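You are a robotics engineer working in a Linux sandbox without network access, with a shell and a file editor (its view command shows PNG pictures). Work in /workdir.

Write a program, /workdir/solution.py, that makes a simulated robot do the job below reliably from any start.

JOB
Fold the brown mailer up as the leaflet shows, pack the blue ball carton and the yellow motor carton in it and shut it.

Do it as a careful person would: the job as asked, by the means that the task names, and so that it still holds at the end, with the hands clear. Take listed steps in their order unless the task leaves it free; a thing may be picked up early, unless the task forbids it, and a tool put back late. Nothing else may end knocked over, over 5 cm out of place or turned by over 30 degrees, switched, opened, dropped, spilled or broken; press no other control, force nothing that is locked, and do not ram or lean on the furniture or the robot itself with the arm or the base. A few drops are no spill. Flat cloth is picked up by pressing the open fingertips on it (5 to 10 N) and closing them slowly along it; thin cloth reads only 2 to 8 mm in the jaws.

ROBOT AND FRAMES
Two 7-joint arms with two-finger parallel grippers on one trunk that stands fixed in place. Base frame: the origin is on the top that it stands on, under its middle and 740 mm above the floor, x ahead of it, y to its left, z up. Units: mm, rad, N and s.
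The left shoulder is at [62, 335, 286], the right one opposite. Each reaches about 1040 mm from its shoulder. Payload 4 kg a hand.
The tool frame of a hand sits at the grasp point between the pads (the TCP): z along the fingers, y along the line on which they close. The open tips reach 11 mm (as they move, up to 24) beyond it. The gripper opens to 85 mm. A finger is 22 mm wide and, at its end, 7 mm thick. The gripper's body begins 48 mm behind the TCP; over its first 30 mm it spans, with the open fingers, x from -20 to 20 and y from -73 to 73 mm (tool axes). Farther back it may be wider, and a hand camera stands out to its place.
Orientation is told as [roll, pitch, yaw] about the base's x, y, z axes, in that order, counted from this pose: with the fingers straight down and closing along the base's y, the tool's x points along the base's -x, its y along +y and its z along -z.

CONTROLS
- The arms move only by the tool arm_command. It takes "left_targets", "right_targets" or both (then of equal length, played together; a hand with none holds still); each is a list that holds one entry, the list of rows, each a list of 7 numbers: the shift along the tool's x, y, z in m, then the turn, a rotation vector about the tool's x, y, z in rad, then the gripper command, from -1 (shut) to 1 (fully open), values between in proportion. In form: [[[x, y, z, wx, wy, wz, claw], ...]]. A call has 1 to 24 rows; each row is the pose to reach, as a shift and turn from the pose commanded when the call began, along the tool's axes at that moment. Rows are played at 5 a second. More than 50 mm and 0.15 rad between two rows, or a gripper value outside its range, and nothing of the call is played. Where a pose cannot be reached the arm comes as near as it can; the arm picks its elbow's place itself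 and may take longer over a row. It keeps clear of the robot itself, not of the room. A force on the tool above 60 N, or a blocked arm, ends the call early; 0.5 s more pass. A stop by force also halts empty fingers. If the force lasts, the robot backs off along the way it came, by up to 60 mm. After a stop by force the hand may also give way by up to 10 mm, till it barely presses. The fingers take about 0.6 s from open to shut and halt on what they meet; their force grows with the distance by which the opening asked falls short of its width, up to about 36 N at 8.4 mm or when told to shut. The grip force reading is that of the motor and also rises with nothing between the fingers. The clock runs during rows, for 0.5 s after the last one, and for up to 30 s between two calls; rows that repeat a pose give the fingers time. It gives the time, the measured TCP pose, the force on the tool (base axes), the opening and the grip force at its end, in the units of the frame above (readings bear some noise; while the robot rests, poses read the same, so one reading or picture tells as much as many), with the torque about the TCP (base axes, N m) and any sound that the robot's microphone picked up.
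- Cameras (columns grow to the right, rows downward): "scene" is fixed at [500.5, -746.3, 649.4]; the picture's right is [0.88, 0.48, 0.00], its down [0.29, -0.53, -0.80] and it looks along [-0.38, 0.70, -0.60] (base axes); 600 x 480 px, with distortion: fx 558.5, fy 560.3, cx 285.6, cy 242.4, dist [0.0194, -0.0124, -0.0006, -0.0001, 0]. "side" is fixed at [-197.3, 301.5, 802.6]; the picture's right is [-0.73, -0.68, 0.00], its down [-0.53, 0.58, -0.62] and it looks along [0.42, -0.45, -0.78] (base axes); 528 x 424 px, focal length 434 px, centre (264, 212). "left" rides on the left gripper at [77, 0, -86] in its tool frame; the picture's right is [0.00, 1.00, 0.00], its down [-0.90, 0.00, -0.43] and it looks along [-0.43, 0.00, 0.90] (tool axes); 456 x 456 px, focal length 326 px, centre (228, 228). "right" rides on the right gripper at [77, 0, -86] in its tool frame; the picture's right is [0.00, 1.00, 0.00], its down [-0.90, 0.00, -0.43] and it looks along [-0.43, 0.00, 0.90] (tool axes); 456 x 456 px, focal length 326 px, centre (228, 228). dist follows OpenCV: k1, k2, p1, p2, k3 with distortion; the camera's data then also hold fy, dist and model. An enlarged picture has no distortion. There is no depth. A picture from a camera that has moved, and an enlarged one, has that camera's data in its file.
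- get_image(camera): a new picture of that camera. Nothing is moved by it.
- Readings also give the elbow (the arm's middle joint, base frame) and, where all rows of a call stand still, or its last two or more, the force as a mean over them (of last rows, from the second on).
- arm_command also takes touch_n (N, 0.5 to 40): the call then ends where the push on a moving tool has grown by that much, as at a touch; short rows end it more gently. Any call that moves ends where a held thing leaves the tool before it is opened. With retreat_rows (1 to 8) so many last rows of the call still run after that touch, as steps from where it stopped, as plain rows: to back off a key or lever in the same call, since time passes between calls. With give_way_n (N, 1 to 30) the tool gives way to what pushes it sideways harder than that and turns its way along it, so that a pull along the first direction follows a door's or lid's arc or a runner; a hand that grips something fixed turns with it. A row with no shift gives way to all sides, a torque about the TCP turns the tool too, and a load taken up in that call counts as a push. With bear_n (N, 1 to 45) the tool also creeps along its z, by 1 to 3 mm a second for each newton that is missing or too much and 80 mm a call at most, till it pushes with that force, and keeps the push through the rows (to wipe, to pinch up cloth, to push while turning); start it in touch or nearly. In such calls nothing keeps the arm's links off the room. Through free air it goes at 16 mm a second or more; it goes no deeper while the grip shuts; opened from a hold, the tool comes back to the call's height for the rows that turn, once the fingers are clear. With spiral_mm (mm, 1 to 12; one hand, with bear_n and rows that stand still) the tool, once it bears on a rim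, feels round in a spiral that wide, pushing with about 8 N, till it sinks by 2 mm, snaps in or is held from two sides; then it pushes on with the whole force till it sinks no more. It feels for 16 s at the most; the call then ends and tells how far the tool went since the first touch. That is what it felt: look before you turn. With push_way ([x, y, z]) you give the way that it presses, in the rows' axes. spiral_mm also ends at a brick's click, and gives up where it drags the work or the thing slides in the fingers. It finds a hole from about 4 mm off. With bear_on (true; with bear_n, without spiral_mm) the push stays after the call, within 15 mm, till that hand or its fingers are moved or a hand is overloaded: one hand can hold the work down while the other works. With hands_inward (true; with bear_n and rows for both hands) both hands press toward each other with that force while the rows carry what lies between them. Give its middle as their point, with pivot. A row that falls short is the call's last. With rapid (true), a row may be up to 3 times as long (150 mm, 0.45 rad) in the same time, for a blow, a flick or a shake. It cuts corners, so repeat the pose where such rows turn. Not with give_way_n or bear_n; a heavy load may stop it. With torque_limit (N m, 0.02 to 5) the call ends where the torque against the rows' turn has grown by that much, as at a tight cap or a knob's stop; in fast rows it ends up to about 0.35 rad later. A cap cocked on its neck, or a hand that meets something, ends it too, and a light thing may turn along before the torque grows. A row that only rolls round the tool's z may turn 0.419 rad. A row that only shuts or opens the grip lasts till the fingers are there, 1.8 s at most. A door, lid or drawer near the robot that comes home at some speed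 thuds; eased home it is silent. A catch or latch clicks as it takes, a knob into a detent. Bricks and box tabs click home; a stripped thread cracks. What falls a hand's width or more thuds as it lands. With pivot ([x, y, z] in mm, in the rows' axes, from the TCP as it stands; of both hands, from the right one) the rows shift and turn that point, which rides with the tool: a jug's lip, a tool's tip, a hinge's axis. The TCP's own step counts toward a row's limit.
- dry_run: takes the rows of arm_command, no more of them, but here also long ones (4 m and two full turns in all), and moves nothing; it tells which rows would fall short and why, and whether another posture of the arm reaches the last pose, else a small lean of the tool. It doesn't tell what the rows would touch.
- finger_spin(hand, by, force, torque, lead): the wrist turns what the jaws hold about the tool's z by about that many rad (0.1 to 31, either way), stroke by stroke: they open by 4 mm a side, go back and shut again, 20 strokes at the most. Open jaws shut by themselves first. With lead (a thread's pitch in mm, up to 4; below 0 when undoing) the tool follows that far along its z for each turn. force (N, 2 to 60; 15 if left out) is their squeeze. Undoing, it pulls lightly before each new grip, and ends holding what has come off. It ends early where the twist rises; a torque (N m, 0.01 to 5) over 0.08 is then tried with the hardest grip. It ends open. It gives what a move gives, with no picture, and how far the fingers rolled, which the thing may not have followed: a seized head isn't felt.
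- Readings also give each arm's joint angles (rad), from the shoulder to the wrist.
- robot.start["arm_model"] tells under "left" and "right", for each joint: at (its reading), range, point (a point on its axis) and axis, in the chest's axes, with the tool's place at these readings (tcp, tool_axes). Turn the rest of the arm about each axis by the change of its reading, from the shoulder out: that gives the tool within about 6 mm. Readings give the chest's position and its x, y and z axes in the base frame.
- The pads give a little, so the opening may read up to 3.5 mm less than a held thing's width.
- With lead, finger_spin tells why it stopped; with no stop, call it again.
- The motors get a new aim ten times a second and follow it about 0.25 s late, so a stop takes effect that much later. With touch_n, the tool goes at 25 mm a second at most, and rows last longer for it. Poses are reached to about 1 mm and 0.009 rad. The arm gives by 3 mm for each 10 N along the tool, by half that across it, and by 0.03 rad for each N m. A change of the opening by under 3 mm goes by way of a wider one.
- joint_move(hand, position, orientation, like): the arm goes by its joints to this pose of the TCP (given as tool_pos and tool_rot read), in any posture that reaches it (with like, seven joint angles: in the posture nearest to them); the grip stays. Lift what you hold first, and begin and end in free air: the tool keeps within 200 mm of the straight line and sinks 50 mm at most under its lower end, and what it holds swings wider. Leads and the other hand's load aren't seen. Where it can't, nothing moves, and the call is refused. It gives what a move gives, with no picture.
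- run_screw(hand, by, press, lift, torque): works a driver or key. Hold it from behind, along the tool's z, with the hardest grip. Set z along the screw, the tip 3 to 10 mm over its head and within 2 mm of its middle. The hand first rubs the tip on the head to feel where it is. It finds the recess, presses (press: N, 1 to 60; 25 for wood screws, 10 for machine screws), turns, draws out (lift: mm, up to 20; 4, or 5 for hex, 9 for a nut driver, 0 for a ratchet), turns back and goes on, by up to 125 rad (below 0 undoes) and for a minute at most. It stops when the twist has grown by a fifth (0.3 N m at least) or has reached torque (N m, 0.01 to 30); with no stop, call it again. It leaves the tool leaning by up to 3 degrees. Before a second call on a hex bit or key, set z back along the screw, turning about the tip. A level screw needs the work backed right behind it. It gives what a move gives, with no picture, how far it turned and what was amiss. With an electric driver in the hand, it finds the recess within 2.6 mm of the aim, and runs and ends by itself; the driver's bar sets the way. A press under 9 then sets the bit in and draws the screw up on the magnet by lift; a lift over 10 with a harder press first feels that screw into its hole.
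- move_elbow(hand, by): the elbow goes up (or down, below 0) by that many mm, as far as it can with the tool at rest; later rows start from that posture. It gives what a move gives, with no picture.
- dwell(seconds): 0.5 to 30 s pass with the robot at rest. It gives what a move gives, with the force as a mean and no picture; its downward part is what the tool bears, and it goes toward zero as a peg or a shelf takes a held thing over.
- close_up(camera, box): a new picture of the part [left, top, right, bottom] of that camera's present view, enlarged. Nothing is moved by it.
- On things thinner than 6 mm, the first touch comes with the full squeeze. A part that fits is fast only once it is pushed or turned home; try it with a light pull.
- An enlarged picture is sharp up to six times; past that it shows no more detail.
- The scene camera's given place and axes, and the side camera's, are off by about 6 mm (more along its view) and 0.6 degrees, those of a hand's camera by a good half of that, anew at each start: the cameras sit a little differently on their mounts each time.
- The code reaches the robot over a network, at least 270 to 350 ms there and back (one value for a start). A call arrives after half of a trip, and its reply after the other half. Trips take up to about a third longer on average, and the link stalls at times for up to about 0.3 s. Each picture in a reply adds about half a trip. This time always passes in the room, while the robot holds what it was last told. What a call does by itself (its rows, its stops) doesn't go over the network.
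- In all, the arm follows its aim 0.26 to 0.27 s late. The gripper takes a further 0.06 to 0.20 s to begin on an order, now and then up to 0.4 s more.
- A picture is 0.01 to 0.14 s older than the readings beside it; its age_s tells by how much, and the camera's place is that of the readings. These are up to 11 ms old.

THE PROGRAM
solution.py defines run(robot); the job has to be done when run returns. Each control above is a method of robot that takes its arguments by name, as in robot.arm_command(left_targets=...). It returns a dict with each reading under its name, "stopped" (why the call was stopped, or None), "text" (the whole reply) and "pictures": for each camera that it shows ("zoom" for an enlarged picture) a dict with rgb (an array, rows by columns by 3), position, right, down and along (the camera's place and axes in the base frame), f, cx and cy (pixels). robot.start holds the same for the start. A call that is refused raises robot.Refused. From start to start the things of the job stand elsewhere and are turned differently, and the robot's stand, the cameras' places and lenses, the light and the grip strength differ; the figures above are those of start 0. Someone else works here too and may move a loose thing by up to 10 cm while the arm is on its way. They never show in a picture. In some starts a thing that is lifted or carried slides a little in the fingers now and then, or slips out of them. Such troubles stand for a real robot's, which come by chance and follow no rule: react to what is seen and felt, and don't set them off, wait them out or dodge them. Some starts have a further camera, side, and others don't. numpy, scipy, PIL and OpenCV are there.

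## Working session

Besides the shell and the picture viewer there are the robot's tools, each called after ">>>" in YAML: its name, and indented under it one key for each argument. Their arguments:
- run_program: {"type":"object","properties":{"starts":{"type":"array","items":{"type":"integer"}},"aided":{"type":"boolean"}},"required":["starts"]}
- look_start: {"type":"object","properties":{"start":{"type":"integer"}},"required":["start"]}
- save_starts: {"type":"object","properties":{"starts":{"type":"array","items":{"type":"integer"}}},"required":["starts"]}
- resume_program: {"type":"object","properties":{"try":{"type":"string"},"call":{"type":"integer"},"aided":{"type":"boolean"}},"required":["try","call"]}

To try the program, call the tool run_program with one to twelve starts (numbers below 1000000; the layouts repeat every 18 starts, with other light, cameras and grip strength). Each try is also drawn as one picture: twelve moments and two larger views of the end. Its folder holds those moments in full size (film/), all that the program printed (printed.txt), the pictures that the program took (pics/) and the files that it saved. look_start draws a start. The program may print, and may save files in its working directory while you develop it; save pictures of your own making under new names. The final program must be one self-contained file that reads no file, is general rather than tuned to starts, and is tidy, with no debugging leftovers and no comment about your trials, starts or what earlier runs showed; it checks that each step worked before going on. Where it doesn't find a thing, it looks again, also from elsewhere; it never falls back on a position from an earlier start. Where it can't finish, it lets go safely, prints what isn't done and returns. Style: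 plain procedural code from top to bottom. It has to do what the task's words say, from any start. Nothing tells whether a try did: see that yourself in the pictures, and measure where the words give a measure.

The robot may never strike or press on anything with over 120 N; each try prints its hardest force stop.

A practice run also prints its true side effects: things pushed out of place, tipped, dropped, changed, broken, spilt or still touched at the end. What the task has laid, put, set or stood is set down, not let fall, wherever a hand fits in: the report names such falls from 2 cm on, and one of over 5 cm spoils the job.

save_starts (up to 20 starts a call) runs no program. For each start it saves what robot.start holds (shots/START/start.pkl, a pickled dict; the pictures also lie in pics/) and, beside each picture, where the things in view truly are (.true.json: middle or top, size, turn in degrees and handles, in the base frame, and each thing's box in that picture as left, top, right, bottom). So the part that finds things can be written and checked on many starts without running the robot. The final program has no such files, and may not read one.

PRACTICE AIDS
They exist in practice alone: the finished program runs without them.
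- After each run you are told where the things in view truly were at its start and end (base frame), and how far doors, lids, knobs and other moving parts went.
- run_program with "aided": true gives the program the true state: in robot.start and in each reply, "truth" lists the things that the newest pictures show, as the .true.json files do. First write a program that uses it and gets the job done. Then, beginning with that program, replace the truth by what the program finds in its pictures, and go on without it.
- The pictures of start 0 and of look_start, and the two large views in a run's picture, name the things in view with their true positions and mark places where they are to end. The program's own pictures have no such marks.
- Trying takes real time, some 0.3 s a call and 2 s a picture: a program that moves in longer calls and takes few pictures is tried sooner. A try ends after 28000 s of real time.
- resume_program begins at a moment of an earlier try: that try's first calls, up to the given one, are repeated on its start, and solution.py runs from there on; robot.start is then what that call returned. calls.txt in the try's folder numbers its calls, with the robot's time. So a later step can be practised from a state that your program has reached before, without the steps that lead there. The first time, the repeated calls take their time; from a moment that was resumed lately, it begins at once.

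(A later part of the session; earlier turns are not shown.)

>>> run_program:
  starts: [99,1036,1033,47,1037,1030]
  aided: true

```text
start 99: the program ran to its end; ended at 159 s after 66 calls; force stops 0; side effects: none; picture: runs/063_start99/film.png
truly, at the start (base frame, mm): brown mailer middle [149.0, 158.0, 2.0], turned 51.0 degrees; blue ball carton middle [97.0, 605.0, 13.0], turned -146.0 degrees; brown mailer inside top [145.0, 160.0, 3.0], turned 51.0 degrees; yellow motor carton middle [144.0, 546.0, 14.0], turned -137.0 degrees; order tray middle [121.0, 576.0, 5.0], turned -142.0 degrees; brown mailer right front ear middle [285.0, 194.0, 2.0], turned to -0.0 degrees (shut 90.0, open 0.0); brown mailer front wall middle [214.0, 105.0, 2.0], turned to -0.0 degrees (shut 90.0, open 0.0); brown mailer left front ear middle [142.0, 17.0, 2.0], turned to -0.0 degrees (shut 90.0, open 0.0); brown mailer right outer wall middle [226.0, 254.0, 2.0], turned to 0.0 degrees (shut 90.0, open 0.0); brown mailer right wall top middle [248.0, 281.0, 2.0], turned to -0.0 degrees (shut 90.0, open 0.0); brown mailer right lid wing middle [83.0, 344.0, 2.0], turned to 0.0 degrees (shut 90.0, open 0.0); brown mailer right inner wall middle [268.0, 307.0, 2.0], turned to -0.0 degrees (shut 90.0, open 0.0); brown mailer left outer wall middle [71.0, 61.0, 2.0], turned to 0.0 degrees (shut 90.0, open 0.0)
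truly, at the end (base frame, mm): brown mailer middle [149.0, 156.0, 2.0], turned 51.0 degrees; blue ball carton middle [97.0, 605.0, 13.0], turned -146.0 degrees; brown mailer inside top [146.0, 159.0, 3.0], turned 51.0 degrees; yellow motor carton middle [144.0, 546.0, 14.0], turned -137.0 degrees; brown mailer left front ear middle [123.0, 31.0, 30.0], turned to -0.9 degrees (shut 90.0, open 0.0); brown mailer right inner wall middle [269.0, 305.0, 2.0], turned to -0.0 degrees (shut 90.0, open 0.0); brown mailer front wall middle [195.0, 120.0, 31.0], turned to 81.7 degrees (shut 90.0, open 0.0)
truly, parts that move: brown mailer right front ear turns from 90 (shut) to 0 (open) degrees: -0 at the start, -13.4 to -0 on the way, -0.9 at the end; brown mailer front wall turns from 90 (shut) to 0 (open) degrees: -0 at the start, -0 to 141.4 on the way, 81.7 at the end; brown mailer left front ear turns from 90 (shut) to 0 (open) degrees: -0 at the start, -13.4 to -0 on the way, -0.9 at the end; brown mailer right outer wall turns from 90 (shut) to 0 (open) degrees: 0 at the start, 0 to 0 on the way, 0 at the end; brown mailer right wall top turns from 90 (shut) to 0 (open) degrees: -0 at the start, -0 to -0 on the way, -0 at the end; brown mailer right lid wing turns from 90 (shut) to 0 (open) degrees: 0 at the start, 0 to 0 on the way, 0 at the end; brown mailer right inner wall turns from 90 (shut) to 0 (open) degrees: -0 at the start, -0 to -0 on the way, -0 at the end; brown mailer left outer wall turns from 90 (shut) to 0 (open) degrees: 0 at the start, 0 to 0 on the way, 0 at the end
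#36 t71 survey; #64 t147 raise_front; The mailer is folded, packed and shut.

start 1036: the program ran to its end; ended at 159 s after 65 calls; force stops 0; side effects: none; picture: runs/063_start1036/film.png
truly, at the start (base frame, mm): brown mailer middle [275.0, 163.0, 2.0], turned 73.0 degrees; blue ball carton middle [192.0, 583.0, 13.0], turned 113.0 degrees; brown mailer inside top [271.0, 164.0, 3.0], turned 73.0 degrees; yellow motor carton middle [125.0, 547.0, 14.0], turned 123.0 degrees; brown mailer left front ear middle [320.0, 30.0, 2.0], turned to -0.0 degrees (shut 90.0, open 0.0); brown mailer front wall middle [355.0, 138.0, 2.0], turned to -0.0 degrees (shut 90.0, open 0.0); brown mailer left outer wall middle [238.0, 45.0, 2.0], turned to 0.0 degrees (shut 90.0, open 0.0); brown mailer left wall top middle [228.0, 12.0, 2.0], turned to -0.0 degrees (shut 90.0, open 0.0); brown mailer left inner wall middle [218.0, -19.0, 2.0], turned to -0.0 degrees (shut 90.0, open 0.0); brown mailer right front ear middle [388.0, 247.0, 2.0], turned to -0.0 degrees (shut 90.0, open 0.0); brown mailer left back ear middle [162.0, 79.0, 2.0], turned to 0.0 degrees (shut 90.0, open 0.0); brown mailer back wall middle [194.0, 188.0, 2.0], turned to -0.0 degrees (shut 90.0, open 0.0); brown mailer right outer wall middle [312.0, 281.0, 2.0], turned to 0.0 degrees (shut 90.0, open 0.0); brown mailer right wall top middle [322.0, 314.0, 2.0], turned to -0.0 degrees (shut 90.0, open 0.0); order tray middle [158.0, 565.0, 5.0], turned 118.0 degrees; brown mailer right back ear middle [229.0, 296.0, 2.0], turned to 0.0 degrees (shut 90.0, open 0.0)
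truly, at the end (base frame, mm): brown mailer middle [275.0, 161.0, 2.0], turned 73.0 degrees; blue ball carton middle [192.0, 583.0, 13.0], turned 113.0 degrees; brown mailer inside top [271.0, 162.0, 3.0], turned 73.0 degrees; yellow motor carton middle [125.0, 547.0, 14.0], turned 123.0 degrees; brown mailer left front ear middle [298.0, 35.0, 30.0], turned to -3.6 degrees (shut 90.0, open 0.0); brown mailer left inner wall middle [218.0, -21.0, 2.0], turned to -0.0 degrees (shut 90.0, open 0.0); brown mailer left wall top middle [228.0, 10.0, 2.0], turned to -0.0 degrees (shut 90.0, open 0.0); brown mailer front wall middle [330.0, 144.0, 31.0], turned to 82.2 degrees (shut 90.0, open 0.0); brown mailer left outer wall middle [238.0, 43.0, 2.0], turned to 0.0 degrees (shut 90.0, open 0.0)
truly, parts that move: brown mailer left front ear turns from 90 (shut) to 0 (open) degrees: -0 at the start, -15.8 to -0 on the way, -3.6 at the end; brown mailer front wall turns from 90 (shut) to 0 (open) degrees: -0 at the start, -0 to 142.1 on the way, 82.2 at the end; brown mailer left outer wall turns from 90 (shut) to 0 (open) degrees: 0 at the start, 0 to 0 on the way, 0 at the end; brown mailer left wall top turns from 90 (shut) to 0 (open) degrees: -0 at the start, -0 to -0 on the way, -0 at the end; brown mailer left inner wall turns from 90 (shut) to 0 (open) degrees: -0 at the start, -0 to -0 on the way, -0 at the end; brown mailer right front ear turns from 90 (shut) to 0 (open) degrees: -0 at the start, -15.8 to -0 on the way, -3.6 at the end; brown mailer left back ear turns from 90 (shut) to 0 (open) degrees: 0 at the start, 0 to 0 on the way, 0 at the end; brown mailer back wall turns from 90 (shut) to 0 (open) degrees: -0 at the start, -0 to -0 on the way, 0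 at the end
#36 t74 survey; #63 t145 raise_front; The mailer is folded, packed and shut.

start 1033: the program ran to its end; ended at 156 s after 64 calls; force stops 0; side effects: none; picture: runs/063_start1033/film.png
truly, at the start (base frame, mm): brown mailer middle [265.0, 201.0, 2.0], turned 96.0 degrees; blue ball carton middle [171.0, 616.0, 13.0], turned 146.0 degrees; brown mailer inside top [261.0, 200.0, 3.0], turned 96.0 degrees; yellow motor carton middle [133.0, 549.0, 14.0], turned 155.0 degrees; brown mailer left front ear middle [360.0, 97.0, 2.0], turned to -0.0 degrees (shut 90.0, open 0.0); brown mailer left inner wall middle [286.0, 11.0, 2.0], turned to -0.0 degrees (shut 90.0, open 0.0); brown mailer left wall top middle [282.0, 44.0, 2.0], turned to -0.0 degrees (shut 90.0, open 0.0); brown mailer left outer wall middle [279.0, 78.0, 2.0], turned to 0.0 degrees (shut 90.0, open 0.0); order tray middle [152.0, 583.0, 5.0], turned 150.0 degrees; brown mailer left back ear middle [195.0, 79.0, 2.0], turned to 0.0 degrees (shut 90.0, open 0.0); brown mailer front wall middle [349.0, 210.0, 2.0], turned to -0.0 degrees (shut 90.0, open 0.0); brown mailer back wall middle [181.0, 192.0, 2.0], turned to -0.0 degrees (shut 90.0, open 0.0); brown mailer left lid wing middle [110.0, 79.0, 2.0], turned to 0.0 degrees (shut 90.0, open 0.0); brown mailer right front ear middle [336.0, 323.0, 2.0], turned to -0.0 degrees (shut 90.0, open 0.0); brown mailer lid middle [99.0, 183.0, 2.0], turned to -0.0 degrees (shut 90.0, open 0.0)
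truly, at the end (base frame, mm): brown mailer middle [266.0, 198.0, 2.0], turned 96.0 degrees; blue ball carton middle [171.0, 616.0, 13.0], turned 146.0 degrees; brown mailer inside top [262.0, 198.0, 3.0], turned 96.0 degrees; yellow motor carton middle [133.0, 549.0, 14.0], turned 155.0 degrees; order tray middle [152.0, 583.0, 5.0], turned 150.0 degrees; brown mailer left front ear middle [337.0, 91.0, 30.0], turned to -4.2 degrees (shut 90.0, open 0.0); brown mailer left inner wall middle [285.0, 8.0, 2.0], turned to -0.0 degrees (shut 90.0, open 0.0); brown mailer left wall top middle [282.0, 41.0, 2.0], turned to -0.0 degrees (shut 90.0, open 0.0); brown mailer left outer wall middle [279.0, 75.0, 2.0], turned to 0.1 degrees (shut 90.0, open 0.0)
truly, parts that move: brown mailer left front ear turns from 90 (shut) to 0 (open) degrees: -0 at the start, -16.4 to -0 on the way, -4.2 at the end; brown mailer left inner wall turns from 90 (shut) to 0 (open) degrees: -0 at the start, -0 to -0 on the way, -0 at the end; brown mailer left wall top turns from 90 (shut) to 0 (open) degrees: -0 at the start, -0 to -0 on the way, -0 at the end; brown mailer left outer wall turns from 90 (shut) to 0 (open) degrees: 0 at the start, 0 to 0.1 on the way, 0.1 at the end; brown mailer left back ear turns from 90 (shut) to 0 (open) degrees: 0 at the start, 0 to 0 on the way, 0 at the end; brown mailer front wall turns from 90 (shut) to 0 (open) degrees: -0 at the start, -0 to 142.4 on the way, 82.2 at the end; brown mailer back wall turns from 90 (shut) to 0 (open) degrees: -0 at the start, -0 to 0.1 on the way, 0 at the end; brown mailer left lid wing turns from 90 (shut) to 0 (open) degrees: 0 at the start, 0 to 0 on the way, 0 at the end
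#35 t70 survey; #62 t142 raise_front; The mailer is folded, packed and shut.

start 47: the program ran to its end; ended at 240 s after 99 calls; force stops 0; side effects: none; picture: runs/063_start47/film.png
truly, at the start (base frame, mm): brown mailer middle [38.0, -157.0, 2.0], turned -93.0 degrees; blue ball carton middle [132.0, -586.0, 13.0], turned -108.0 degrees; brown mailer inside top [42.0, -157.0, 3.0], turned -93.0 degrees; yellow motor carton middle [206.0, -604.0, 14.0], turned -99.0 degrees; mailer leaflet middle [422.0, -35.0, 133.0], turned -74.0 degrees; order tray middle [169.0, -595.0, 5.0], turned -103.0 degrees; brown mailer left lid wing middle [211.0, -62.0, 2.0], turned to 0.0 degrees (shut 90.0, open 0.0); brown mailer tuck flap middle [285.0, -170.0, 2.0], turned to -0.0 degrees (shut 90.0, open 0.0); brown mailer lid middle [206.0, -166.0, 2.0], turned to -0.0 degrees (shut 90.0, open 0.0); brown mailer left back ear middle [127.0, -48.0, 2.0], turned to 0.0 degrees (shut 90.0, open 0.0); brown mailer right inner wall middle [28.0, -348.0, 2.0], turned to -0.0 degrees (shut 90.0, open 0.0); brown mailer back wall middle [123.0, -162.0, 2.0], turned to -0.0 degrees (shut 90.0, open 0.0)
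truly, at the end (base frame, mm): brown mailer middle [-51.0, -180.0, 2.0], turned -91.0 degrees; blue ball carton middle [132.0, -586.0, 13.0], turned -108.0 degrees; brown mailer inside top [-47.0, -181.0, 3.0], turned -91.0 degrees; yellow motor carton middle [206.0, -604.0, 14.0], turned -99.0 degrees; mailer leaflet middle [422.0, -35.0, 133.0], turned -74.0 degrees; brown mailer tuck flap middle [195.0, -186.0, 2.0], turned to -0.0 degrees (shut 90.0, open 0.0)
truly, parts that move: brown mailer left lid wing turns from 90 (shut) to 0 (open) degrees: 0 at the start, 0 to 0 on the way, 0 at the end; brown mailer tuck flap turns from 90 (shut) to 0 (open) degrees: -0 at the start, -0 to -0 on the way, -0 at the end; brown mailer lid turns from 90 (shut) to 0 (open) degrees: -0 at the start, -0 to -0 on the way, -0 at the end; brown mailer left back ear turns from 90 (shut) to 0 (open) degrees: 0 at the start, 0 to 0.1 on the way, 0.1 at the end; brown mailer right inner wall turns from 90 (shut) to 0 (open) degrees: -0 at the start, -0 to -0 on the way, 0 at the end; brown mailer back wall turns from 90 (shut) to 0 (open) degrees: -0 at the start, -0 to -0 on the way, 0 at the end; brown mailer right back ear turns from 90 (shut) to 0 (open) degrees: 0 at the start, 0 to 0.1 on the way, 0.1 at the end; brown mailer right lid wing turns from 90 (shut) to 0 (open) degrees: 0 at the start, 0 to 0 on the way, 0 at the end
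#36 t75 survey; #94 t218 raise_front; The mailer is folded, packed and shut.

start 1037: the program ran to its end; ended at 229 s after 95 calls; force stops 0; side effects: none; picture: runs/063_start1037/film.png
truly, at the start (base frame, mm): brown mailer middle [38.0, -157.0, 2.0], turned -93.0 degrees; blue ball carton middle [132.0, -586.0, 13.0], turned -108.0 degrees; brown mailer inside top [42.0, -157.0, 3.0], turned -93.0 degrees; yellow motor carton middle [206.0, -604.0, 14.0], turned -99.0 degrees; mailer leaflet middle [422.0, -35.0, 133.0], turned -74.0 degrees; brown mailer tuck flap middle [285.0, -170.0, 2.0], turned to -0.0 degrees (shut 90.0, open 0.0); order tray middle [169.0, -595.0, 5.0], turned -103.0 degrees; brown mailer left lid wing middle [211.0, -62.0, 2.0], turned to 0.0 degrees (shut 90.0, open 0.0); brown mailer lid middle [206.0, -166.0, 2.0], turned to -0.0 degrees (shut 90.0, open 0.0); brown mailer right lid wing middle [200.0, -270.0, 2.0], turned to 0.0 degrees (shut 90.0, open 0.0); brown mailer left back ear middle [127.0, -48.0, 2.0], turned to 0.0 degrees (shut 90.0, open 0.0); brown mailer back wall middle [123.0, -162.0, 2.0], turned to -0.0 degrees (shut 90.0, open 0.0)
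truly, at the end (base frame, mm): brown mailer middle [-69.0, -181.0, 2.0], turned -92.0 degrees; blue ball carton middle [132.0, -586.0, 13.0], turned -108.0 degrees; brown mailer inside top [-65.0, -181.0, 3.0], turned -92.0 degrees; yellow motor carton middle [206.0, -604.0, 14.0], turned -99.0 degrees; mailer leaflet middle [422.0, -35.0, 133.0], turned -74.0 degrees; brown mailer tuck flap middle [177.0, -187.0, 2.0], turned to -0.0 degrees (shut 90.0, open 0.0); brown mailer lid middle [98.0, -185.0, 2.0], turned to -0.0 degrees (shut 90.0, open 0.0); brown mailer left lid wing middle [101.0, -81.0, 2.0], turned to 0.0 degrees (shut 90.0, open 0.0); brown mailer right lid wing middle [95.0, -290.0, 2.0], turned to 0.0 degrees (shut 90.0, open 0.0)
truly, parts that move: brown mailer tuck flap turns from 90 (shut) to 0 (open) degrees: -0 at the start, -0 to -0 on the way, -0 at the end; brown mailer left lid wing turns from 90 (shut) to 0 (open) degrees: 0 at the start, 0 to 0 on the way, 0 at the end; brown mailer lid turns from 90 (shut) to 0 (open) degrees: -0 at the start, -0 to -0 on the way, -0 at the end; brown mailer right lid wing turns from 90 (shut) to 0 (open) degrees: 0 at the start, 0 to 0 on the way, 0 at the end; brown mailer left back ear turns from 90 (shut) to 0 (open) degrees: 0 at the start, 0 to 0 on the way, 0 at the end; brown mailer back wall turns from 90 (shut) to 0 (open) degrees: -0 at the start, -0 to -0 on the way, 0 at the end; brown mailer left outer wall turns from 90 (shut) to 0 (open) degrees: 0 at the start, 0 to 0 on the way, 0 at the end; brown mailer right back ear turns from 90 (shut) to 0 (open) degrees: 0 at the start, 0 to 0.1 on the way, 0.1 at the end
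#35 t73 survey; #92 t211 raise_front; The mailer is folded, packed and shut.

start 1030: the program ran to its end; ended at 271 s after 118 calls; force stops 1, the hardest at 60 N; side effects: none; picture: runs/063_start1030/film.png
truly, at the start (base frame, mm): brown mailer middle [223.0, -62.0, 2.0], turned 72.0 degrees; blue ball carton middle [403.0, 282.0, 13.0], turned -122.0 degrees; brown mailer inside top [219.0, -60.0, 3.0], turned 72.0 degrees; yellow motor carton middle [471.0, 247.0, 14.0], turned -112.0 degrees; order tray middle [437.0, 264.0, 5.0], turned -117.0 degrees; brown mailer front wall middle [303.0, -87.0, 2.0], turned to -0.0 degrees (shut 90.0, open 0.0); brown mailer right front ear middle [337.0, 21.0, 2.0], turned to -0.0 degrees (shut 90.0, open 0.0); brown mailer left front ear middle [268.0, -195.0, 2.0], turned to -0.0 degrees (shut 90.0, open 0.0); brown mailer right outer wall middle [261.0, 57.0, 2.0], turned to 0.0 degrees (shut 90.0, open 0.0); brown mailer right wall top middle [272.0, 89.0, 2.0], turned to -0.0 degrees (shut 90.0, open 0.0); brown mailer right inner wall middle [282.0, 120.0, 2.0], turned to -0.0 degrees (shut 90.0, open 0.0); brown mailer left outer wall middle [185.0, -180.0, 2.0], turned to 0.0 degrees (shut 90.0, open 0.0); brown mailer left wall top middle [175.0, -212.0, 2.0], turned to -0.0 degrees (shut 90.0, open 0.0); brown mailer back wall middle [143.0, -36.0, 2.0], turned to -0.0 degrees (shut 90.0, open 0.0); brown mailer right back ear middle [179.0, 72.0, 2.0], turned to 0.0 degrees (shut 90.0, open 0.0); brown mailer left inner wall middle [165.0, -243.0, 2.0], turned to -0.0 degrees (shut 90.0, open 0.0)
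truly, at the end (base frame, mm): brown mailer middle [271.0, -10.0, 2.0], turned 75.0 degrees; blue ball carton middle [403.0, 282.0, 13.0], turned -122.0 degrees; brown mailer inside top [267.0, -9.0, 3.0], turned 75.0 degrees; yellow motor carton middle [471.0, 247.0, 14.0], turned -112.0 degrees; brown mailer left front ear middle [298.0, -135.0, 30.0], turned to -0.8 degrees (shut 90.0, open 0.0); brown mailer left inner wall middle [221.0, -194.0, 2.0], turned to -0.0 degrees (shut 90.0, open 0.0); brown mailer left wall top middle [229.0, -162.0, 2.0], turned to -0.0 degrees (shut 90.0, open 0.0); brown mailer left outer wall middle [238.0, -129.0, 2.0], turned to 0.0 degrees (shut 90.0, open 0.0); brown mailer front wall middle [327.0, -25.0, 31.0], turned to 81.5 degrees (shut 90.0, open 0.0); brown mailer left back ear middle [161.0, -98.0, 2.0], turned to 0.4 degrees (shut 90.0, open 0.0)
truly, parts that move: brown mailer front wall turns from 90 (shut) to 0 (open) degrees: -0 at the start, -0 to 141 on the way, 81.5 at the end; brown mailer right front ear turns from 90 (shut) to 0 (open) degrees: -0 at the start, -12.6 to 0.7 on the way, -0.8 at the end; brown mailer left front ear turns from 90 (shut) to 0 (open) degrees: -0 at the start, -12.6 to -0 on the way, -0.8 at the end; brown mailer right outer wall turns from 90 (shut) to 0 (open) degrees: 0 at the start, 0 to 0.6 on the way, 0 at the end; brown mailer right wall top turns from 90 (shut) to 0 (open) degrees: -0 at the start, -0 to -0 on the way, 0 at the end; brown mailer right inner wall turns from 90 (shut) to 0 (open) degrees: -0 at the start, -0 to -0 on the way, -0 at the end; brown mailer left outer wall turns from 90 (shut) to 0 (open) degrees: 0 at the start, 0 to 0.6 on the way, 0 at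 the end; brown mailer left wall top turns from 90 (shut) to 0 (open) degrees: -0 at the start, -0.2 to -0 on the way, -0 at the end
#35 t68 survey; Trying again, since the right hand did not get through (stopped in row 13 (left hand): the force on the tool passed its limit at 60 N (the readings are from after the stop); the commanded pose is now the measured one).
#116 t257 raise_front; The mailer is folded, packed and shut.
```

```bash
cd /workdir && for s in 1030 99 1036 1033 47 1037; do echo "== $s"; grep -n "raise_front\|press\|bear_down" runs/063_start$s/log.txt | cut -c1-330 | sed 's/ q\[[^]]*\]//g' | grep -v "joint\|travel" | head -24; done
```

```text
== 1030
27:#42 72/102 arm_c raise_front>enter>approach l tip[-23  39  15] F[-0.2  0.6 -0.4] w70.5  @223,-62,72  
28:#43 74/104 arm_c raise_front>bear_down>touch_card l tip[-23  38   7] F[ 0.1 -0.3  1.4] w70.5  @223,-62,72 stopped in row 8 (left hand): the force on the tool changed by as much as was asked; the c 
29:#44 76/107 arm_c raise_front>bear_down>press l tip[-24  37   7] F[ 3.9  2.1 30.8] w73.2  @223,-62,72  
30:#45 77/108 arm_c raise_front>press l tip[-24  37   7] F[ 0.5  5.2 30.6] w73.2  @223,-62,72  
31:#46 78/109 arm_c raise_front>press l tip[-24  37   7] F[ 0.5  6.5 32.3] w73.5  @223,-62,72  
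33:#48 84/116 arm_c raise_front>enter>approach r tip[ -32 -135   10] F[0.1 0.3 0.5] w0.0 HOLD l [-24.2  36.6   6.7] F[ 0.4  5.9 30.9] w73.5  @223,-62,72  
34:#49 87/119 arm_c raise_front r tip[ -30 -125    0] F[ 0.3 -0.1 -0.7] w0.0 HOLD l [-25.   37.7  10.3] F[ 0.   0.  -1.2] w83.7  @219,-60,73 stopped in row 13 (left hand): the force on the tool passed its limit at 60 N (the reading 
52:#68 127/164 arm_c arrange_flat>drag>press l tip[ 69 -40   8] F[-1.8  1.4  8.1] w0.0  @259,-20,74  
63:#82 147/185 arm_c arrange_flat>drag>press l tip[  9 -10   8] F[-3.2  1.3  7.3] w0.0  @270,-9,75  
71:#95 167/209 arm_c raise_front>enter>approach r tip[30 19 19] F[-0.5 -0.   0.2] w70.5  @270,-9,75  
72:#96 169/211 arm_c raise_front>bear_down>touch_card r tip[31 20  8] F[ 0.2 -0.3  0.5] w70.5  @270,-9,75 stopped in row 6 (right hand): the force on the tool changed by as much as was asked; the  
73:#97 170/213 arm_c raise_front>bear_down>press r tip[32 20  7] F[-4.3 -0.2 31.6] w73.0  @270,-9,75  
74:#98 171/214 arm_c raise_front>press r tip[31 20  7] F[-3.2  6.1 30.1] w73.1  @270,-9,75  
75:#99 172/216 arm_c raise_front>press r tip[30 20  7] F[-1.1  5.4 29.6] w73.5  @270,-9,75  
77:#101 177/221 arm_c raise_front>enter>approach l tip[  29 -137    6] F[-0.4 -1.1 -0.1] w0.0 HOLD r [30.2 19.4  6.8] F[-2.3  5.2 31.9] w73.9  @270,-9,75  
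78:#102 180/224 arm_c raise_front l tip[  29 -127    0] F[ -1.1 -14.3  -0.1] w0.0 HOLD r [30.2 19.4  6.7] F[-2.2  6.8 32.2] w73.9  @270,-9,75  
79:#103 186/230 arm_c raise_front l tip[  29 -104   47] F[ 0.2 -9.1  4.5] w0.0 HOLD r [30.3 19.5  6.7] F[-1.8  5.4 32.8] w73.9 front=52 @270,-9,75  
80:#104 188/232 arm_c raise_front l tip[ 29 -89  55] F[-0.6 -4.6  3. ] w0.0 HOLD r [30.3 19.5  6.7] F[-1.4  5.9 32.2] w73.9 front=68 @270,-9,75  
81:#105 193/237 arm_c raise_front l tip[  29 -112    9] F[-0.8  0.7  0.2] w0.0 HOLD r [30.2 19.5  6.7] F[-1.4  4.9 33.1] w73.9 front=32 @270,-9,75  
82:#106 197/241 arm_c raise_front l tip[ 30 -27  28] F[ 1.4 -5.1  7.6] w0.0 HOLD r [30.3 19.4  6.7] F[-0.7  5.4 31.6] w73.9 front=139 +fe=-8 -fe=-8 @270,-9,75  
83:#107 201/246 dwell raise_front>wait HOLD r [30.3 19.4  6.7] F[-1.9  5.3 31.4] w73.9 front=141 +fe=-13 -fe=-13 @270,-9,75  
84:#108 205/249 arm_c raise_front l tip[  31 -108   42] F[-0.3 -0.4  0.9] w0.0 HOLD r [30.2 19.4  6.7] F[-1.7  5.  32.1] w73.9 front=82 @270,-9,75  
86:#110 208/254 arm_c raise_front>let_go r tip[26 14 13] F[-0.4  1.1 -0.3] w69.7 front=82 @271,-10,75 stopped in row 3 (right hand): the held thing left the tool; the commanded pose is now the 
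87:#111 209/255 arm_c raise_front>let_go r tip[31 19 55] F[-0.2  0.  -0.4] w69.7 front=82 @271,-10,75  
== 99
28:#43 77/98 arm_c raise_front>enter>approach r tip[-20  36  21] F[-0.1  0.3  0.4] w70.4  @149,158,51  
29:#44 79/101 arm_c raise_front>bear_down>touch_card r tip[-21  36   8] F[0.3 0.6 0.5] w70.4  @148,158,51 stopped in row 9 (right hand): the force on the tool changed by as much as was asked; the  
30:#45 81/103 arm_c raise_front>bear_down>press r tip[-20  36   7] F[-3.2 -3.6 31.5] w72.1  @148,158,51  
31:#46 82/104 arm_c raise_front>press r tip[-21  35   7] F[-2.1  0.2 28.2] w72.3  @148,158,51  
32:#47 83/105 arm_c raise_front>press r tip[-22  33   7] F[-2.8  3.4 31.2] w73.0  @149,158,51  
34:#49 90/112 arm_c raise_front>enter>approach l tip[ -31 -139   11] F[-0.  -0.9  1.2] w0.0 HOLD r [-22.4  32.6   6.6] F[-2.3  2.2 31.5] w73.0  @149,158,51  
35:#50 93/115 arm_c raise_front l tip[ -31 -126    1] F[  2.8 -12.3   0.5] w0.0 HOLD r [-22.4  32.8   6.6] F[-3.8  1.6 31.1] w73.0  @148,158,51  
36:#51 100/121 arm_c raise_front l tip[ -31 -104   48] F[  0.2 -11.    7.1] w0.0 HOLD r [-22.4  32.4   6.5] F[-2.3  2.6 30.9] w73.0 front=51 @148,158,51  
37:#52 102/123 arm_c raise_front l tip[-31 -91  56] F[ 1.4 -6.8  6.3] w0.0 HOLD r [-22.4  32.4   6.5] F[-2.8  2.1 32.1] w73.0 front=66 @148,158,51  
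38:#53 107/128 arm_c raise_front l tip[ -31 -111    8] F[ 0.4 -0.2  0.2] w0.0 HOLD r [-22.4  32.4   6.5] F[-2.4  2.4 30.5] w73.0 front=31 @148,158,51  
39:#54 111/132 arm_c raise_front l tip[-30 -25  29] F[ 1.7 -4.9  8.3] w0.0 HOLD r [-22.4  32.3   6.5] F[-3.1  1.6 30.4] w73.0 front=140 +fe=-8 -fe=-8 @148,158,51  
40:#55 116/137 dwell raise_front>wait HOLD r [-22.4  32.3   6.5] F[-2.9  2.4 30.6] w73.0 front=141 +fe=-13 -fe=-13 @148,158,51  
41:#56 120/140 arm_c raise_front l tip[ -31 -110   43] F[ 0.2 -0.1 -0.6] w0.0 HOLD r [-22.4  32.3   6.5] F[-3.2  1.6 31.1] w73.0 front=82 @148,158,51  
42:#57 122/142 arm_c raise_front>rise l tip[ -30 -108  278] F[ 0.2 -0.4 -0.7] w0.0 HOLD r [-22.4  32.3   6.5] F[-2.9  2.7 31.1] w73.0 front=82 @148,158,51  
43:#58 123/143 arm_c raise_front>let_go r tip[-24  26  16] F[0.6 1.1 1.9] w70.4 front=82 @149,156,51 stopped in row 3 (right hand): the held thing left the tool; the commanded pose is now the 
44:#59 124/145 arm_c raise_front>let_go r tip[-22  32  55] F[-0.2  0.7 -0.3] w70.4 front=82 @149,156,51  
45:#60 125/147 arm_c raise_front>let_go>rise r tip[-22  33 286] F[0.2 0.3 0.7] w70.4 front=82 @149,156,51  
47:== raise_front rt=128 front=82 @149,156,51
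== 1036
27:#42 74/91 arm_c raise_front>enter>approach r tip[39 36 18] F[0.  0.9 0.3] w70.1  @275,163,73  
28:#43 75/94 arm_c raise_front>bear_down>touch_card r tip[39 36  8] F[-0.2 -0.2  0.8] w70.5  @275,163,73 stopped in row 8 (right hand): the force on the tool changed by as much as was asked; the  
29:#44 78/96 arm_c raise_front>bear_down>press r tip[40 37  7] F[-9.3  0.9 32.1] w73.4  @275,163,73  
30:#45 79/97 arm_c raise_front>press r tip[39 35  7] F[-2.5  1.2 28.5] w73.4  @275,163,73  
31:#46 80/98 arm_c raise_front>press r tip[38 34  7] F[-3.3  3.5 31.2] w74.1  @275,163,73  
33:#48 90/109 arm_c raise_front>enter>approach l tip[  28 -135   10] F[ 0.1 -0.3 -0.7] w0.0 HOLD r [37.8 34.   6.7] F[-3.2  2.2 31.4] w74.1  @275,163,73  
34:#49 93/113 arm_c raise_front l tip[  29 -125    1] F[ -0.7 -10.5   0.6] w0.0 HOLD r [37.8 34.   6.6] F[-3.3  2.2 31.4] w74.1  @275,163,73  
35:#50 100/118 arm_c raise_front l tip[  29 -107   46] F[ 1.1 -9.9  4.8] w0.0 HOLD r [38.  31.8  6.6] F[-4.1  2.2 31.4] w74.1 front=49 @275,163,73  
36:#51 102/121 arm_c raise_front l tip[ 29 -91  57] F[-0.5 -6.1  5.9] w0.0 HOLD r [38.  31.8  6.6] F[-3.8  2.5 31. ] w74.1 front=67 @275,163,73  
37:#52 107/125 arm_c raise_front l tip[  29 -110   10] F[0.8 0.1 0.5] w0.0 HOLD r [37.9 31.7  6.6] F[-3.   3.2 31.2] w74.1 front=31 @275,163,73  
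38:#53 111/130 arm_c raise_front l tip[ 28 -26  29] F[ 0.5 -5.5  9.4] w0.0 HOLD r [37.9 31.7  6.6] F[-3.8  2.3 30.7] w74.1 front=140 +fe=-9 -fe=-9 @275,163,73  
39:#54 116/134 dwell raise_front>wait HOLD r [37.9 31.7  6.6] F[-3.4  2.9 31.7] w74.1 front=142 +fe=-16 -fe=-16 @275,163,73  
40:#55 119/138 arm_c raise_front l tip[  29 -109   44] F[0.4 0.  0. ] w0.0 HOLD r [37.9 31.7  6.6] F[-3.1  2.2 30.9] w74.1 front=82 +fe=-4 -fe=-4 @275,163,73  
41:#56 121/140 arm_c raise_front>rise l tip[  29 -109  281] F[-0.  -0.9  0.2] w0.0 HOLD r [38.  31.6  6.6] F[-2.9  2.6 31. ] w74.1 front=82 +fe=-4 -fe=-4 @275,163,73  
42:#57 123/142 arm_c raise_front>let_go r tip[31 29 15] F[-0.7  0.3 -1. ] w70.2 front=82 +fe=-4 -fe=-4 @275,161,73 stopped in row 3 (right hand): the held thing left the tool; the commanded pose is now the 
43:#58 123/143 arm_c raise_front>let_go r tip[38 32 55] F[-0.1 -1.4 -1.1] w70.2 front=82 +fe=-4 -fe=-4 @275,161,73  
44:#59 124/145 arm_c raise_front>let_go>rise r tip[ 37  30 285] F[-0.1 -0.6 -0.9] w70.2 front=82 +fe=-4 -fe=-4 @275,161,73  
46:== raise_front rt=127 front=82 +fe=-4 -fe=-4 @275,161,73
== 1033
27:#41 77/95 arm_c raise_front>enter>approach r tip[35 28 17] F[-0.  -0.1  0.3] w69.8  @265,201,96  
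28:#42 78/98 arm_c raise_front>bear_down>touch_card r tip[35 27  8] F[-0.7  0.1  0.3] w70.5  @265,201,96 stopped in row 8 (right hand): the force on the tool changed by as much as was asked; the  
29:#43 80/100 arm_c raise_front>bear_down>press r tip[37 27  7] F[-7.5  3.5 29.7] w75.7  @265,201,96  
30:#44 81/101 arm_c raise_front>press r tip[35 27  7] F[-5.8  4.1 31.2] w76.5  @265,201,96  
31:#45 82/102 arm_c raise_front>press r tip[34 26  7] F[-3.3  4.1 31.6] w76.5  @265,201,96  
33:#47 87/107 arm_c raise_front>enter>approach l tip[  30 -134    8] F[ 0.1 -0.6  0.6] w0.0 HOLD r [34.2 25.6  6.6] F[-3.1  4.4 31.1] w76.0  @265,201,96  
34:#48 91/111 arm_c raise_front l tip[  30 -125    1] F[  1.6 -11.9  -0.9] w0.0 HOLD r [34.1 25.7  6.6] F[-4.1  4.4 31.2] w76.0  @265,201,96  
35:#49 97/116 arm_c raise_front l tip[  30 -103   47] F[ 2.8 -8.4  4.2] w0.0 HOLD r [34.  24.8  6.6] F[-4.2  5.4 30.4] w76.3 front=52 @265,201,96  
36:#50 99/118 arm_c raise_front l tip[ 30 -88  55] F[ 1.1 -4.4  2.5] w0.0 HOLD r [34.  24.8  6.5] F[-3.2  5.5 31.1] w76.3 front=69 @265,201,96  
37:#51 103/123 arm_c raise_front l tip[  30 -111    9] F[ 0.2  1.  -0.8] w0.0 HOLD r [34.1 24.8  6.6] F[-2.7  4.5 29.8] w76.3 front=32 @265,201,96  
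38:#52 107/127 arm_c raise_front l tip[ 31 -25  28] F[ 1.4 -4.7  9.5] w0.0 HOLD r [34.1 24.7  6.6] F[-3.5  4.8 31. ] w76.3 front=140 +fe=-10 -fe=-10 @265,201,96  
39:#53 112/132 dwell raise_front>wait HOLD r [34.1 24.7  6.6] F[-3.7  4.2 30.6] w76.3 front=142 +fe=-16 -fe=-16 @265,201,96  
40:#54 115/135 arm_c raise_front l tip[  32 -108   43] F[-0.1 -0.2  0.1] w0.0 HOLD r [34.2 24.7  6.6] F[-3.2  4.5 31.1] w76.3 front=82 +fe=-4 -fe=-4 @265,201,96  
41:#55 117/137 arm_c raise_front>rise l tip[  31 -107  282] F[-0.3  0.6 -0.2] w0.0 HOLD r [34.2 24.6  6.5] F[-3.2  3.4 30.6] w76.3 front=82 +fe=-4 -fe=-4 @265,201,96  
42:#56 118/139 arm_c raise_front>let_go r tip[27 23 17] F[ 1.3 -0.9  2.6] w84.8 front=82 +fe=-4 -fe=-4 @266,198,96 stopped in row 3 (right hand): the held thing left the tool; the commanded pose is now the 
43:#57 119/140 arm_c raise_front>let_go r tip[34 25 54] F[ 0.3  0.8 -0.2] w69.9 front=82 +fe=-4 -fe=-4 @266,198,96  
44:#58 120/142 arm_c raise_front>let_go>rise r tip[ 35  23 285] F[0.2 0.4 0.5] w69.9 front=82 +fe=-4 -fe=-4 @266,198,96  
46:== raise_front rt=123 front=82 +fe=-4 -fe=-4 @266,198,96
== 47
32:#43 80/110 arm_c arrange_flat>drag>press l tip[ 30 -94   8] F[1.1 0.8 3.9] w0.3  @-27,-179,-91  
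43:#57 100/132 arm_c arrange_flat>drag>press l tip[  5 -41   8] F[-0.2  3.4  5.8] w0.3  @-50,-182,-91  
57:#72 120/162 arm_c raise_front>enter>approach l tip[-30  19  17] F[-0.6  0.2  0.3] w70.7  @-51,-181,-91  
58:#73 122/164 arm_c raise_front>bear_down>touch_card l tip[-29  20   8] F[0.7 0.2 0.5] w70.7  @-51,-181,-91 stopped in row 8 (left hand): the force on the tool changed by as much as was asked; the c 
59:#74 123/166 arm_c raise_front>bear_down>press l tip[-28  20   7] F[-4.6  1.6 31.4] w72.9  @-51,-181,-91  
60:#75 124/168 arm_c raise_front>press l tip[-28  20   7] F[-4.6  5.6 31.8] w72.9  @-51,-181,-91  
61:#76 125/169 arm_c raise_front>press l tip[-30  20   7] F[-1.6  4.3 30. ] w73.1  @-51,-181,-91  
65:#79 137/182 arm_c raise_front>enter>approach r tip[ -31 -135    8] F[-0.1  0.2 -0.7] w0.0 HOLD l [-29.5  19.6   6.7] F[-1.1  5.7 31. ] w73.1  @-51,-181,-91  
66:#80 140/185 arm_c raise_front r tip[ -31 -126   -1] F[  3.7 -13.7  -0.1] w0.0 HOLD l [-29.6  19.6   6.7] F[-2.1  4.  30.2] w73.1  @-51,-181,-91  
67:#81 146/191 arm_c raise_front r tip[ -32 -103   47] F[  3.2 -10.3   6.2] w0.0 HOLD l [-29.6  19.9   6.6] F[-3.2  5.2 30.5] w73.1 front=52 @-51,-181,-91  
68:#82 149/193 arm_c raise_front r tip[-32 -89  55] F[ 2.7 -6.6  7.9] w0.0 HOLD l [-29.6  19.9   6.6] F[-1.9  5.2 29.4] w73.1 front=68 @-51,-181,-91  
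69:#83 153/198 arm_c raise_front r tip[ -35 -110    9] F[-0.4  1.1 -0.2] w0.0 HOLD l [-29.6  19.8   6.6] F[-2.9  4.6 30. ] w73.1 front=32 @-51,-181,-91  
70:#84 157/202 arm_c raise_front r tip[-36 -26  27] F[ 2.8 -7.6  7.8] w0.0 HOLD l [-29.6  19.8   6.6] F[-1.9  4.8 30.6] w73.1 front=140 +fe=-9 -fe=-9 @-51,-181,-91  
71:#85 162/207 dwell raise_front>wait HOLD l [-29.6  19.8   6.6] F[-1.9  5.6 30.6] w73.1 front=141 +fe=-13 -fe=-13 @-51,-181,-91  
72:#86 166/211 arm_c raise_front r tip[ -35 -109   42] F[-0.3  0.5 -0.3] w0.0 HOLD l [-29.6  19.7   6.6] F[-3.   4.4 31. ] w73.1 front=82 @-51,-181,-91  
73:#87 167/213 arm_c raise_front>rise r tip[ -34 -107  280] F[-0.2 -0.4 -0.1] w0.0 HOLD l [-29.6  19.7   6.6] F[-3.1  4.8 30.3] w73.1 front=82 @-51,-181,-91  
74:#88 169/215 arm_c raise_front>let_go l tip[-33  17  19] F[ 1.   0.5 -0.3] w69.5 front=82 @-51,-180,-91 stopped in row 3 (left hand): the held thing left the tool; the commanded pose is now the  
75:#89 170/216 arm_c raise_front>let_go l tip[-31  18  55] F[0.2 0.1 1.1] w69.9 front=82 @-51,-180,-91  
76:#90 171/218 arm_c raise_front>let_go>rise l tip[-30  19 284] F[ 1.   0.6 -0.9] w69.9 front=82 @-51,-180,-91  
78:== raise_front rt=174 front=82 @-51,-180,-91
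== 1037
31:#44 91/109 arm_c arrange_flat>drag>press l tip[ 32 -93   8] F[-0.9  2.7  5.7] w0.0  @-27,-178,-92  
42:#58 111/130 arm_c arrange_flat>drag>press l tip[ 10 -58   8] F[-1.2  3.4  7.2] w0.0  @-67,-183,-91  
50:#70 127/154 arm_c raise_front>enter>approach l tip[-30  20  15] F[ 0.  -0.3 -0.4] w69.9  @-68,-183,-91  
51:#71 129/156 arm_c raise_front>bear_down>touch_card l tip[-31  20   8] F[-0.7 -0.1  1.3] w70.4  @-68,-183,-91 stopped in row 8 (left hand): the force on the tool changed by as much as was asked; the c 
52:#72 130/158 arm_c raise_front>bear_down>press l tip[-29  20   6] F[-4.9 -0.2 30.8] w76.0  @-68,-183,-91  
53:#73 132/160 arm_c raise_front>press l tip[-30  20   7] F[-4.1  3.7 33.5] w75.6  @-68,-183,-91  
54:#74 133/162 arm_c raise_front>press l tip[-31  20   6] F[-2.8  5.9 31.2] w76.4  @-68,-183,-91  
58:#77 144/175 arm_c raise_front>enter>approach r tip[ -31 -134    9] F[ 0.2  0.  -0.7] w0.0 HOLD l [-30.8  19.3   6.4] F[-1.5  6.2 32.8] w76.4  @-68,-183,-91  
59:#78 148/178 arm_c raise_front r tip[ -31 -126    1] F[  4.8 -15.6  -0.2] w0.0 HOLD l [-30.9  19.9   6.5] F[-2.6  7.3 32.7] w76.9  @-68,-183,-91  
60:#79 154/184 arm_c raise_front r tip[ -32 -101   48] F[  1.5 -10.7   7.8] w0.0 HOLD l [-31.   20.1   6.4] F[-2.3  6.7 32.1] w76.9 front=55 @-67,-183,-92  
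61:#80 156/186 arm_c raise_front r tip[-31 -87  56] F[ 0.1 -4.8  5.4] w0.0 HOLD l [-31.   20.1   6.4] F[-2.8  7.3 32.1] w76.9 front=70 @-67,-183,-92  
62:#81 161/191 arm_c raise_front r tip[ -34 -108    9] F[ 0.3  0.5 -0.1] w0.0 HOLD l [-30.9  20.    6.4] F[-3.6  6.  32.4] w76.9 front=33 @-67,-183,-92  
63:#82 165/195 arm_c raise_front r tip[-35 -24  29] F[ 1.8 -7.9  8.1] w0.0 HOLD l [-30.8  19.9   6.4] F[-2.4  7.1 32. ] w76.9 front=141 +fe=-10 -fe=-10 @-68,-183,-92  
64:#83 169/200 dwell raise_front>wait HOLD l [-30.8  19.9   6.4] F[-2.5  6.  31.6] w76.9 front=142 +fe=-16 -fe=-16 @-68,-183,-92  
65:#84 172/204 arm_c raise_front r tip[ -34 -105   43] F[ 0.3 -0.5  0. ] w0.0 HOLD l [-30.8  19.8   6.4] F[-3.3  6.6 32.5] w76.9 front=82 +fe=-4 -fe=-4 @-68,-183,-92  
66:#85 175/206 arm_c raise_front>rise r tip[ -38 -105  283] F[ 1.  -0.7 -0.1] w0.0 HOLD l [-30.8  19.8   6.4] F[-3.2  5.6 31.9] w76.9 front=82 +fe=-4 -fe=-4 @-68,-183,-92  
67:#86 177/207 arm_c raise_front>let_go l tip[-35  13  16] F[2.2 0.1 1.7] w68.0 front=82 +fe=-4 -fe=-4 @-69,-181,-92 stopped in row 3 (left hand): the held thing left the tool; the commanded pose is now the  
68:#87 178/209 arm_c raise_front>let_go l tip[-34  18  54] F[-0.9 -0.4  0.6] w70.2 front=82 +fe=-4 -fe=-4 @-69,-181,-92  
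69:#88 179/211 arm_c raise_front>let_go>rise l tip[-32  20 284] F[ 0.3 -0.5 -0.2] w69.9 front=82 +fe=-4 -fe=-4 @-69,-181,-92  
71:== raise_front rt=182 front=82 +fe=-4 -fe=-4 @-69,-181,-92
```

```bash
cd /workdir && cat src/e_hold.py src/h_run.py
```

```text
# ---------------------------------------------------------------- holding and placing the mailer

def front_grip(u, tilt, camera):
    """A pinch on the front wall; tilt leans the wrist towards +u, and camera is the side that the camera faces."""
    return tips(vec(u, -54, 27), lean(tilt, U, camera * U))


GRIPS = {(u * s, tilt * s, camera): front_grip(u * s, tilt * s, camera)
         for u, tilt in ((58, 10), (48, 24), (30, 0)) for s in (1, -1) for camera in (1, -1)}


def grips_opposite(s):
    return {key: [grip] for key, grip in GRIPS.items() if key[0] * s < -40}


def tilted(grip, roll, pitch=0.0):
    """The grip with the mailer's side at +u raised by roll and its lid raised by pitch."""
    T, foot = rot(V, -roll) @ rot(U, pitch), vec(-93 * np.sign(roll), -54, 0)
    return foot + T @ (grip[0] - foot) + Z, T @ grip[1], grip[2]


def approach(hand, pose, swivel, balls):
    """Brings a hand down to a pose in the mailer's frame. A mailer that nobody holds is looked at first."""
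    if S.holder is None:
        park(OTHER[hand], balls)
    rise(hand)
    swing_to(hand, above(placed(pose)), swivel)
    if S.holder is None:
        expected = S.place
        look(quick=True)
        if apart(expected, S.place) > 15:
            raise Failed('the mailer has been moved')
    work(hand, [above(pose), pose, pose])


def enter(plan, part):
    """Brings the hand for a part of the plan to the start of its path, and returns that hand and that path."""
    approach(plan.hand[part], plan.path[part][0], plan.swivel[part], plan.balls[part])
    return plan.hand[part], plan.path[part]


def check_pinch(hand):
    if not 0.8 < width(hand) < 7:
        raise Failed('the card is not between the fingers')


def take_hold(hand, key, swivel, balls):
    """Lowers the open fingers over the front wall, which may lean out, and shuts them on it."""
    if (hand, key) == (S.holder, S.grip):
        return
    let_go()
    grip, out = GRIPS[key], 0 if S.locked else 30
    astride = opened(shifted(grip, -out / 2 * V), 34 + out)
    approach(hand, shifted(astride, 50 * Z), swivel, balls)
    if work(hand, [astride], step=6, touch_n=12):
        raise Failed('the fingers came down on the front wall')
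    S.holder, S.grip, S.folds['front'] = hand, key, 90
    work(hand, [opened(grip, 32), opened(grip, 18), grip, grip, grip])
    check_pinch(hand)


def hold_front(plan):
    take_hold(plan.hand['hold'], plan.key['hold'], plan.swivel['hold'], plan.balls['hold'])


def let_go(opening=30.0):
    """The hand that holds the mailer, if any, lets go and rises."""
    if S.grip and not S.locked:
        S.folds['front'] = 78
    hand, S.holder, S.grip = S.holder, None, None
    if hand:
        if S.aim[hand][2] < opening and width(hand) > 0.8:
            set_grip(hand, opening)
        glide(hand, [shifted(S.aim[hand], 50 * Z)], step=20)
        rise(hand)


def pressing(u, v, R, opening=0.0):
    """The pose with the lowest corner of the fingertips a little above a spot of the flat card."""
    down = R.T @ -Z
    corner = vec(11 * np.clip(down[0] * 50, -1, 1), (opening / 2 + 3.3) * np.clip(down[1] * 50, -1, 1), -3)
    return tips(vec(u, v, 13), R, opening, corner + 3 * unit(down * vec(0, 1, 1)))


def touch_card(hand, pose):
    if not work(hand, [shifted(pose, -16 * Z)], step=2, touch_n=2):
        raise Failed('the fingers did not meet the card')
    S.holder = hand


def bear_down(hand, pose, force):
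    """A hand that stands at a pressing pose presses the card on the bench and keeps pressing."""
    touch_card(hand, pose)
    for _ in range(3):
        press(hand, force, 3, bear_on=True)
        if S.readings[hand + '_contact_force'][2] > 0.6 * force:
            return
    raise Failed('the holding hand does not press on the card')


def place_in(hand, grip):
    """The place of a thing that a hand holds with this grip."""
    p, R, _ = S.aim[hand]
    M = R @ grip[1].T
    return vec(*(p - M @ grip[0])[:2], bearing(M[:, 0]))


def slide(hand, key, places):
    """Slides the mailer through these places by its front wall."""
    balls = np.vstack(ease_at(hand, [above(GRIPS[key]), GRIPS[key]], places, swivels=(0,))[2])
    if (hand, key) == (S.holder, S.grip):
        park(OTHER[hand], balls)
    take_hold(hand, key, 0.0, balls)
    places = places + np.linspace(1, 0, len(places))[:, None] * wrap(S.place - places[0])
    poses = [placed(shifted(GRIPS[key], Z), place) for place in places[1:]] + [placed(GRIPS[key], places[-1])]
    try:
        lead(hand, poses, 25)
    finally:
        S.place = place_in(hand, GRIPS[key])
    check_pinch(hand)
    look()
    if apart(S.place, places[-1]) > 30:
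        raise Failed('the mailer did not follow the hand')


def plan_here(ways):
    return choose(ways, S.place[None], np.zeros(1))


def drag(goal):
    """Draws the flat blank some way towards goal with a fingertip, which slips on it for half of its stroke."""
    shift = unplaced((goal * vec(1, 1, 0), DOWN, 0))[0]
    shift *= min(1, 65 / length(shift))
    starts = {(turn, camera): pressing(*-0.4 * shift[:2], lean(30, heading(turn), camera * heading(turn)))
              for turn in range(0, 360, 30) for camera in (1, -1)}
    plan = plan_here([way_of(work={key: [pose, shifted(pose, 1.8 * shift)] for key, pose in starts.items()})])
    if plan.margin < -15:
        raise Failed('no hand reaches the flat blank')
    hand, path = enter(plan, 'work')
    touch_card(hand, path[0])
    press(hand, 8, 3, shift=frames(S.place)[1] @ (1.8 * shift))
    let_go()
    S.place = S.place + (goal - S.place) * min(1, 65 / apart(goal, S.place))
    look()


def arrange_flat(ways):
    """Picks a way to do a step on the flat blank, which has no handle, and drags it only if it has to."""
    plan = plan_here(ways)
    for _ in range(6):
        if plan.score > 3:
            break
        places = S.place + grid(range(-180, 181, 12), range(-180, 181, 12), [0])
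        places = places[(footing(places) > 10) | (apart(places, S.place) < 1)]
        other = choose(ways, places, apart(places, S.place) / 5 + 10)
        if other.score <= plan.score:
            break
        drag(other.place)
        plan = plan_here(ways)
    return plan


def arrange_folded(ways):
    """Picks a way to do a step, and first slides the mailer if there is a better place for it."""
    plan, legs = plan_here(ways), []
    grips = {(hand, key): [above(grip), grip] for hand in HANDS for key, grip in GRIPS.items()}
    for spacing in (30, 18):
        if plan.margin >= 20 and plan.score > -10:
            break
        chart = explore(S.place, spacing, footing, grips, (S.holder, S.grip))
        reached = np.isfinite(chart.cost[0]) & (footing(chart.places) > 8)
        other = choose(ways, chart.places[reached], chart.cost[0, reached]) if reached.any() else plan
        if other.score > plan.score:
            plan, legs = other, legs_to(chart, other.place, (other.hand.get('hold'), other.key.get('hold')))
    for (hand, key), places in legs:
        slide(hand, key, places)
    return plan


def arrange(ways):
    """Picks a way to do a step and brings the mailer to its place for that."""
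    plan = arrange_folded(ways) if folded('front') else arrange_flat(ways)
    if plan.margin < -15:
        raise Failed('the arms cannot reach the mailer as this step needs')
    return plan


# ---------------------------------------------------------------- the job

def back_off():
    """Lets go and takes both hands up, each first back along its fingers, the holding one last."""
    for hand in sorted(HANDS, key=lambda hand: hand == S.holder):
        S.aim[hand] = p, R, opening = measured(hand)
        if p[2] < CLEAR - 30:
            try:
                if width(hand) > max(opening, 0) + 0.8:
                    set_grip(hand, width(hand) + 16)
                glide(hand, [shifted(S.aim[hand], -50 * R[:, 2])], step=12)
                rise(hand)
            except (Failed, S.robot.Refused) as trouble:
                print(f'The {hand} hand could not back off: {trouble}')
    S.holder = S.grip = S.carrier = None
    try:
        stand_clear()
    except (Failed, S.robot.Refused) as trouble:
        print(f'The hands could not stand clear: {trouble}')


def persist(step, *arguments):
    """Does a step. After a failure it lets go, looks again and starts anew, elsewhere if an arm was blocked."""
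    S.shunned, trusted = [], () if step is shut_lid else ('lid', 'flap')
    for attempts_left in range(4, -1, -1):
        try:
            if attempts_left < 4 and step is not survey:
                look([name for name in fold_leeway() if name[0] != 'inner' and name not in trusted])
            return step(*arguments)
        except (Failed, S.robot.Refused) as trouble:
            if isinstance(trouble, Blocked):
                S.shunned.append(S.place)
            back_off()
            if not attempts_left:
                raise Failed(trouble)
            print(f'Trying again, since {trouble}.')


def begin(robot):
    """Sets up what is known before the first look."""
    S.robot, S.readings, S.model, S.clicks = robot, dict(robot.start), robot.start['arm_model'], 0
    S.holder = S.grip = S.carrier = S.lifted = None
    S.place, S.folds, S.locked, S.cartons, S.packed = vec(250, 0, 90), dict(FLAT), [], {}, {}
    S.blocks, S.edges, S.walls = {}, [(Z, 5000.0)], [(Z, 5000.0)]
    S.aim = {hand: (None, None, min(width(hand), 85.0)) for hand in HANDS}
    S.aim = {hand: measured(hand) for hand in HANDS}
    S.mounts = {name: np.zeros(len(MOUNT_LEEWAY)) for name in robot.start['pictures']}
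    S.casts = {name: np.zeros(2, np.float32) for name in S.mounts}
    for name, picture in robot.start['pictures'].items():
        balance([view_of(name, picture)])


JOB = (('finding the blank', survey), ('raising the front wall', raise_front), ('raising the back wall', raise_back),
       ('folding in the first two ears', fold_ears), ('folding in the other two ears', fold_ears),
       ('locking the first side wall', roll_side), ('locking the other side wall', roll_side),
       ('packing the blue carton', pack, 'blue'), ('packing the yellow carton', pack, 'yellow'),
       ('folding the first wing', fold_wing), ('folding the other wing', fold_wing), ('shutting the lid', shut_lid))


def run(robot):
    begin(robot)
    for done, (_, step, *arguments) in enumerate(JOB):
        try:
            persist(step, *arguments)
        except Failed as trouble:
            print(f'Stopped, since {trouble}. Not done: ' + ', '.join(entry[0] for entry in JOB[done:]) + '.')
            return
    back_off()
    print('The mailer is folded, packed and shut.')
```

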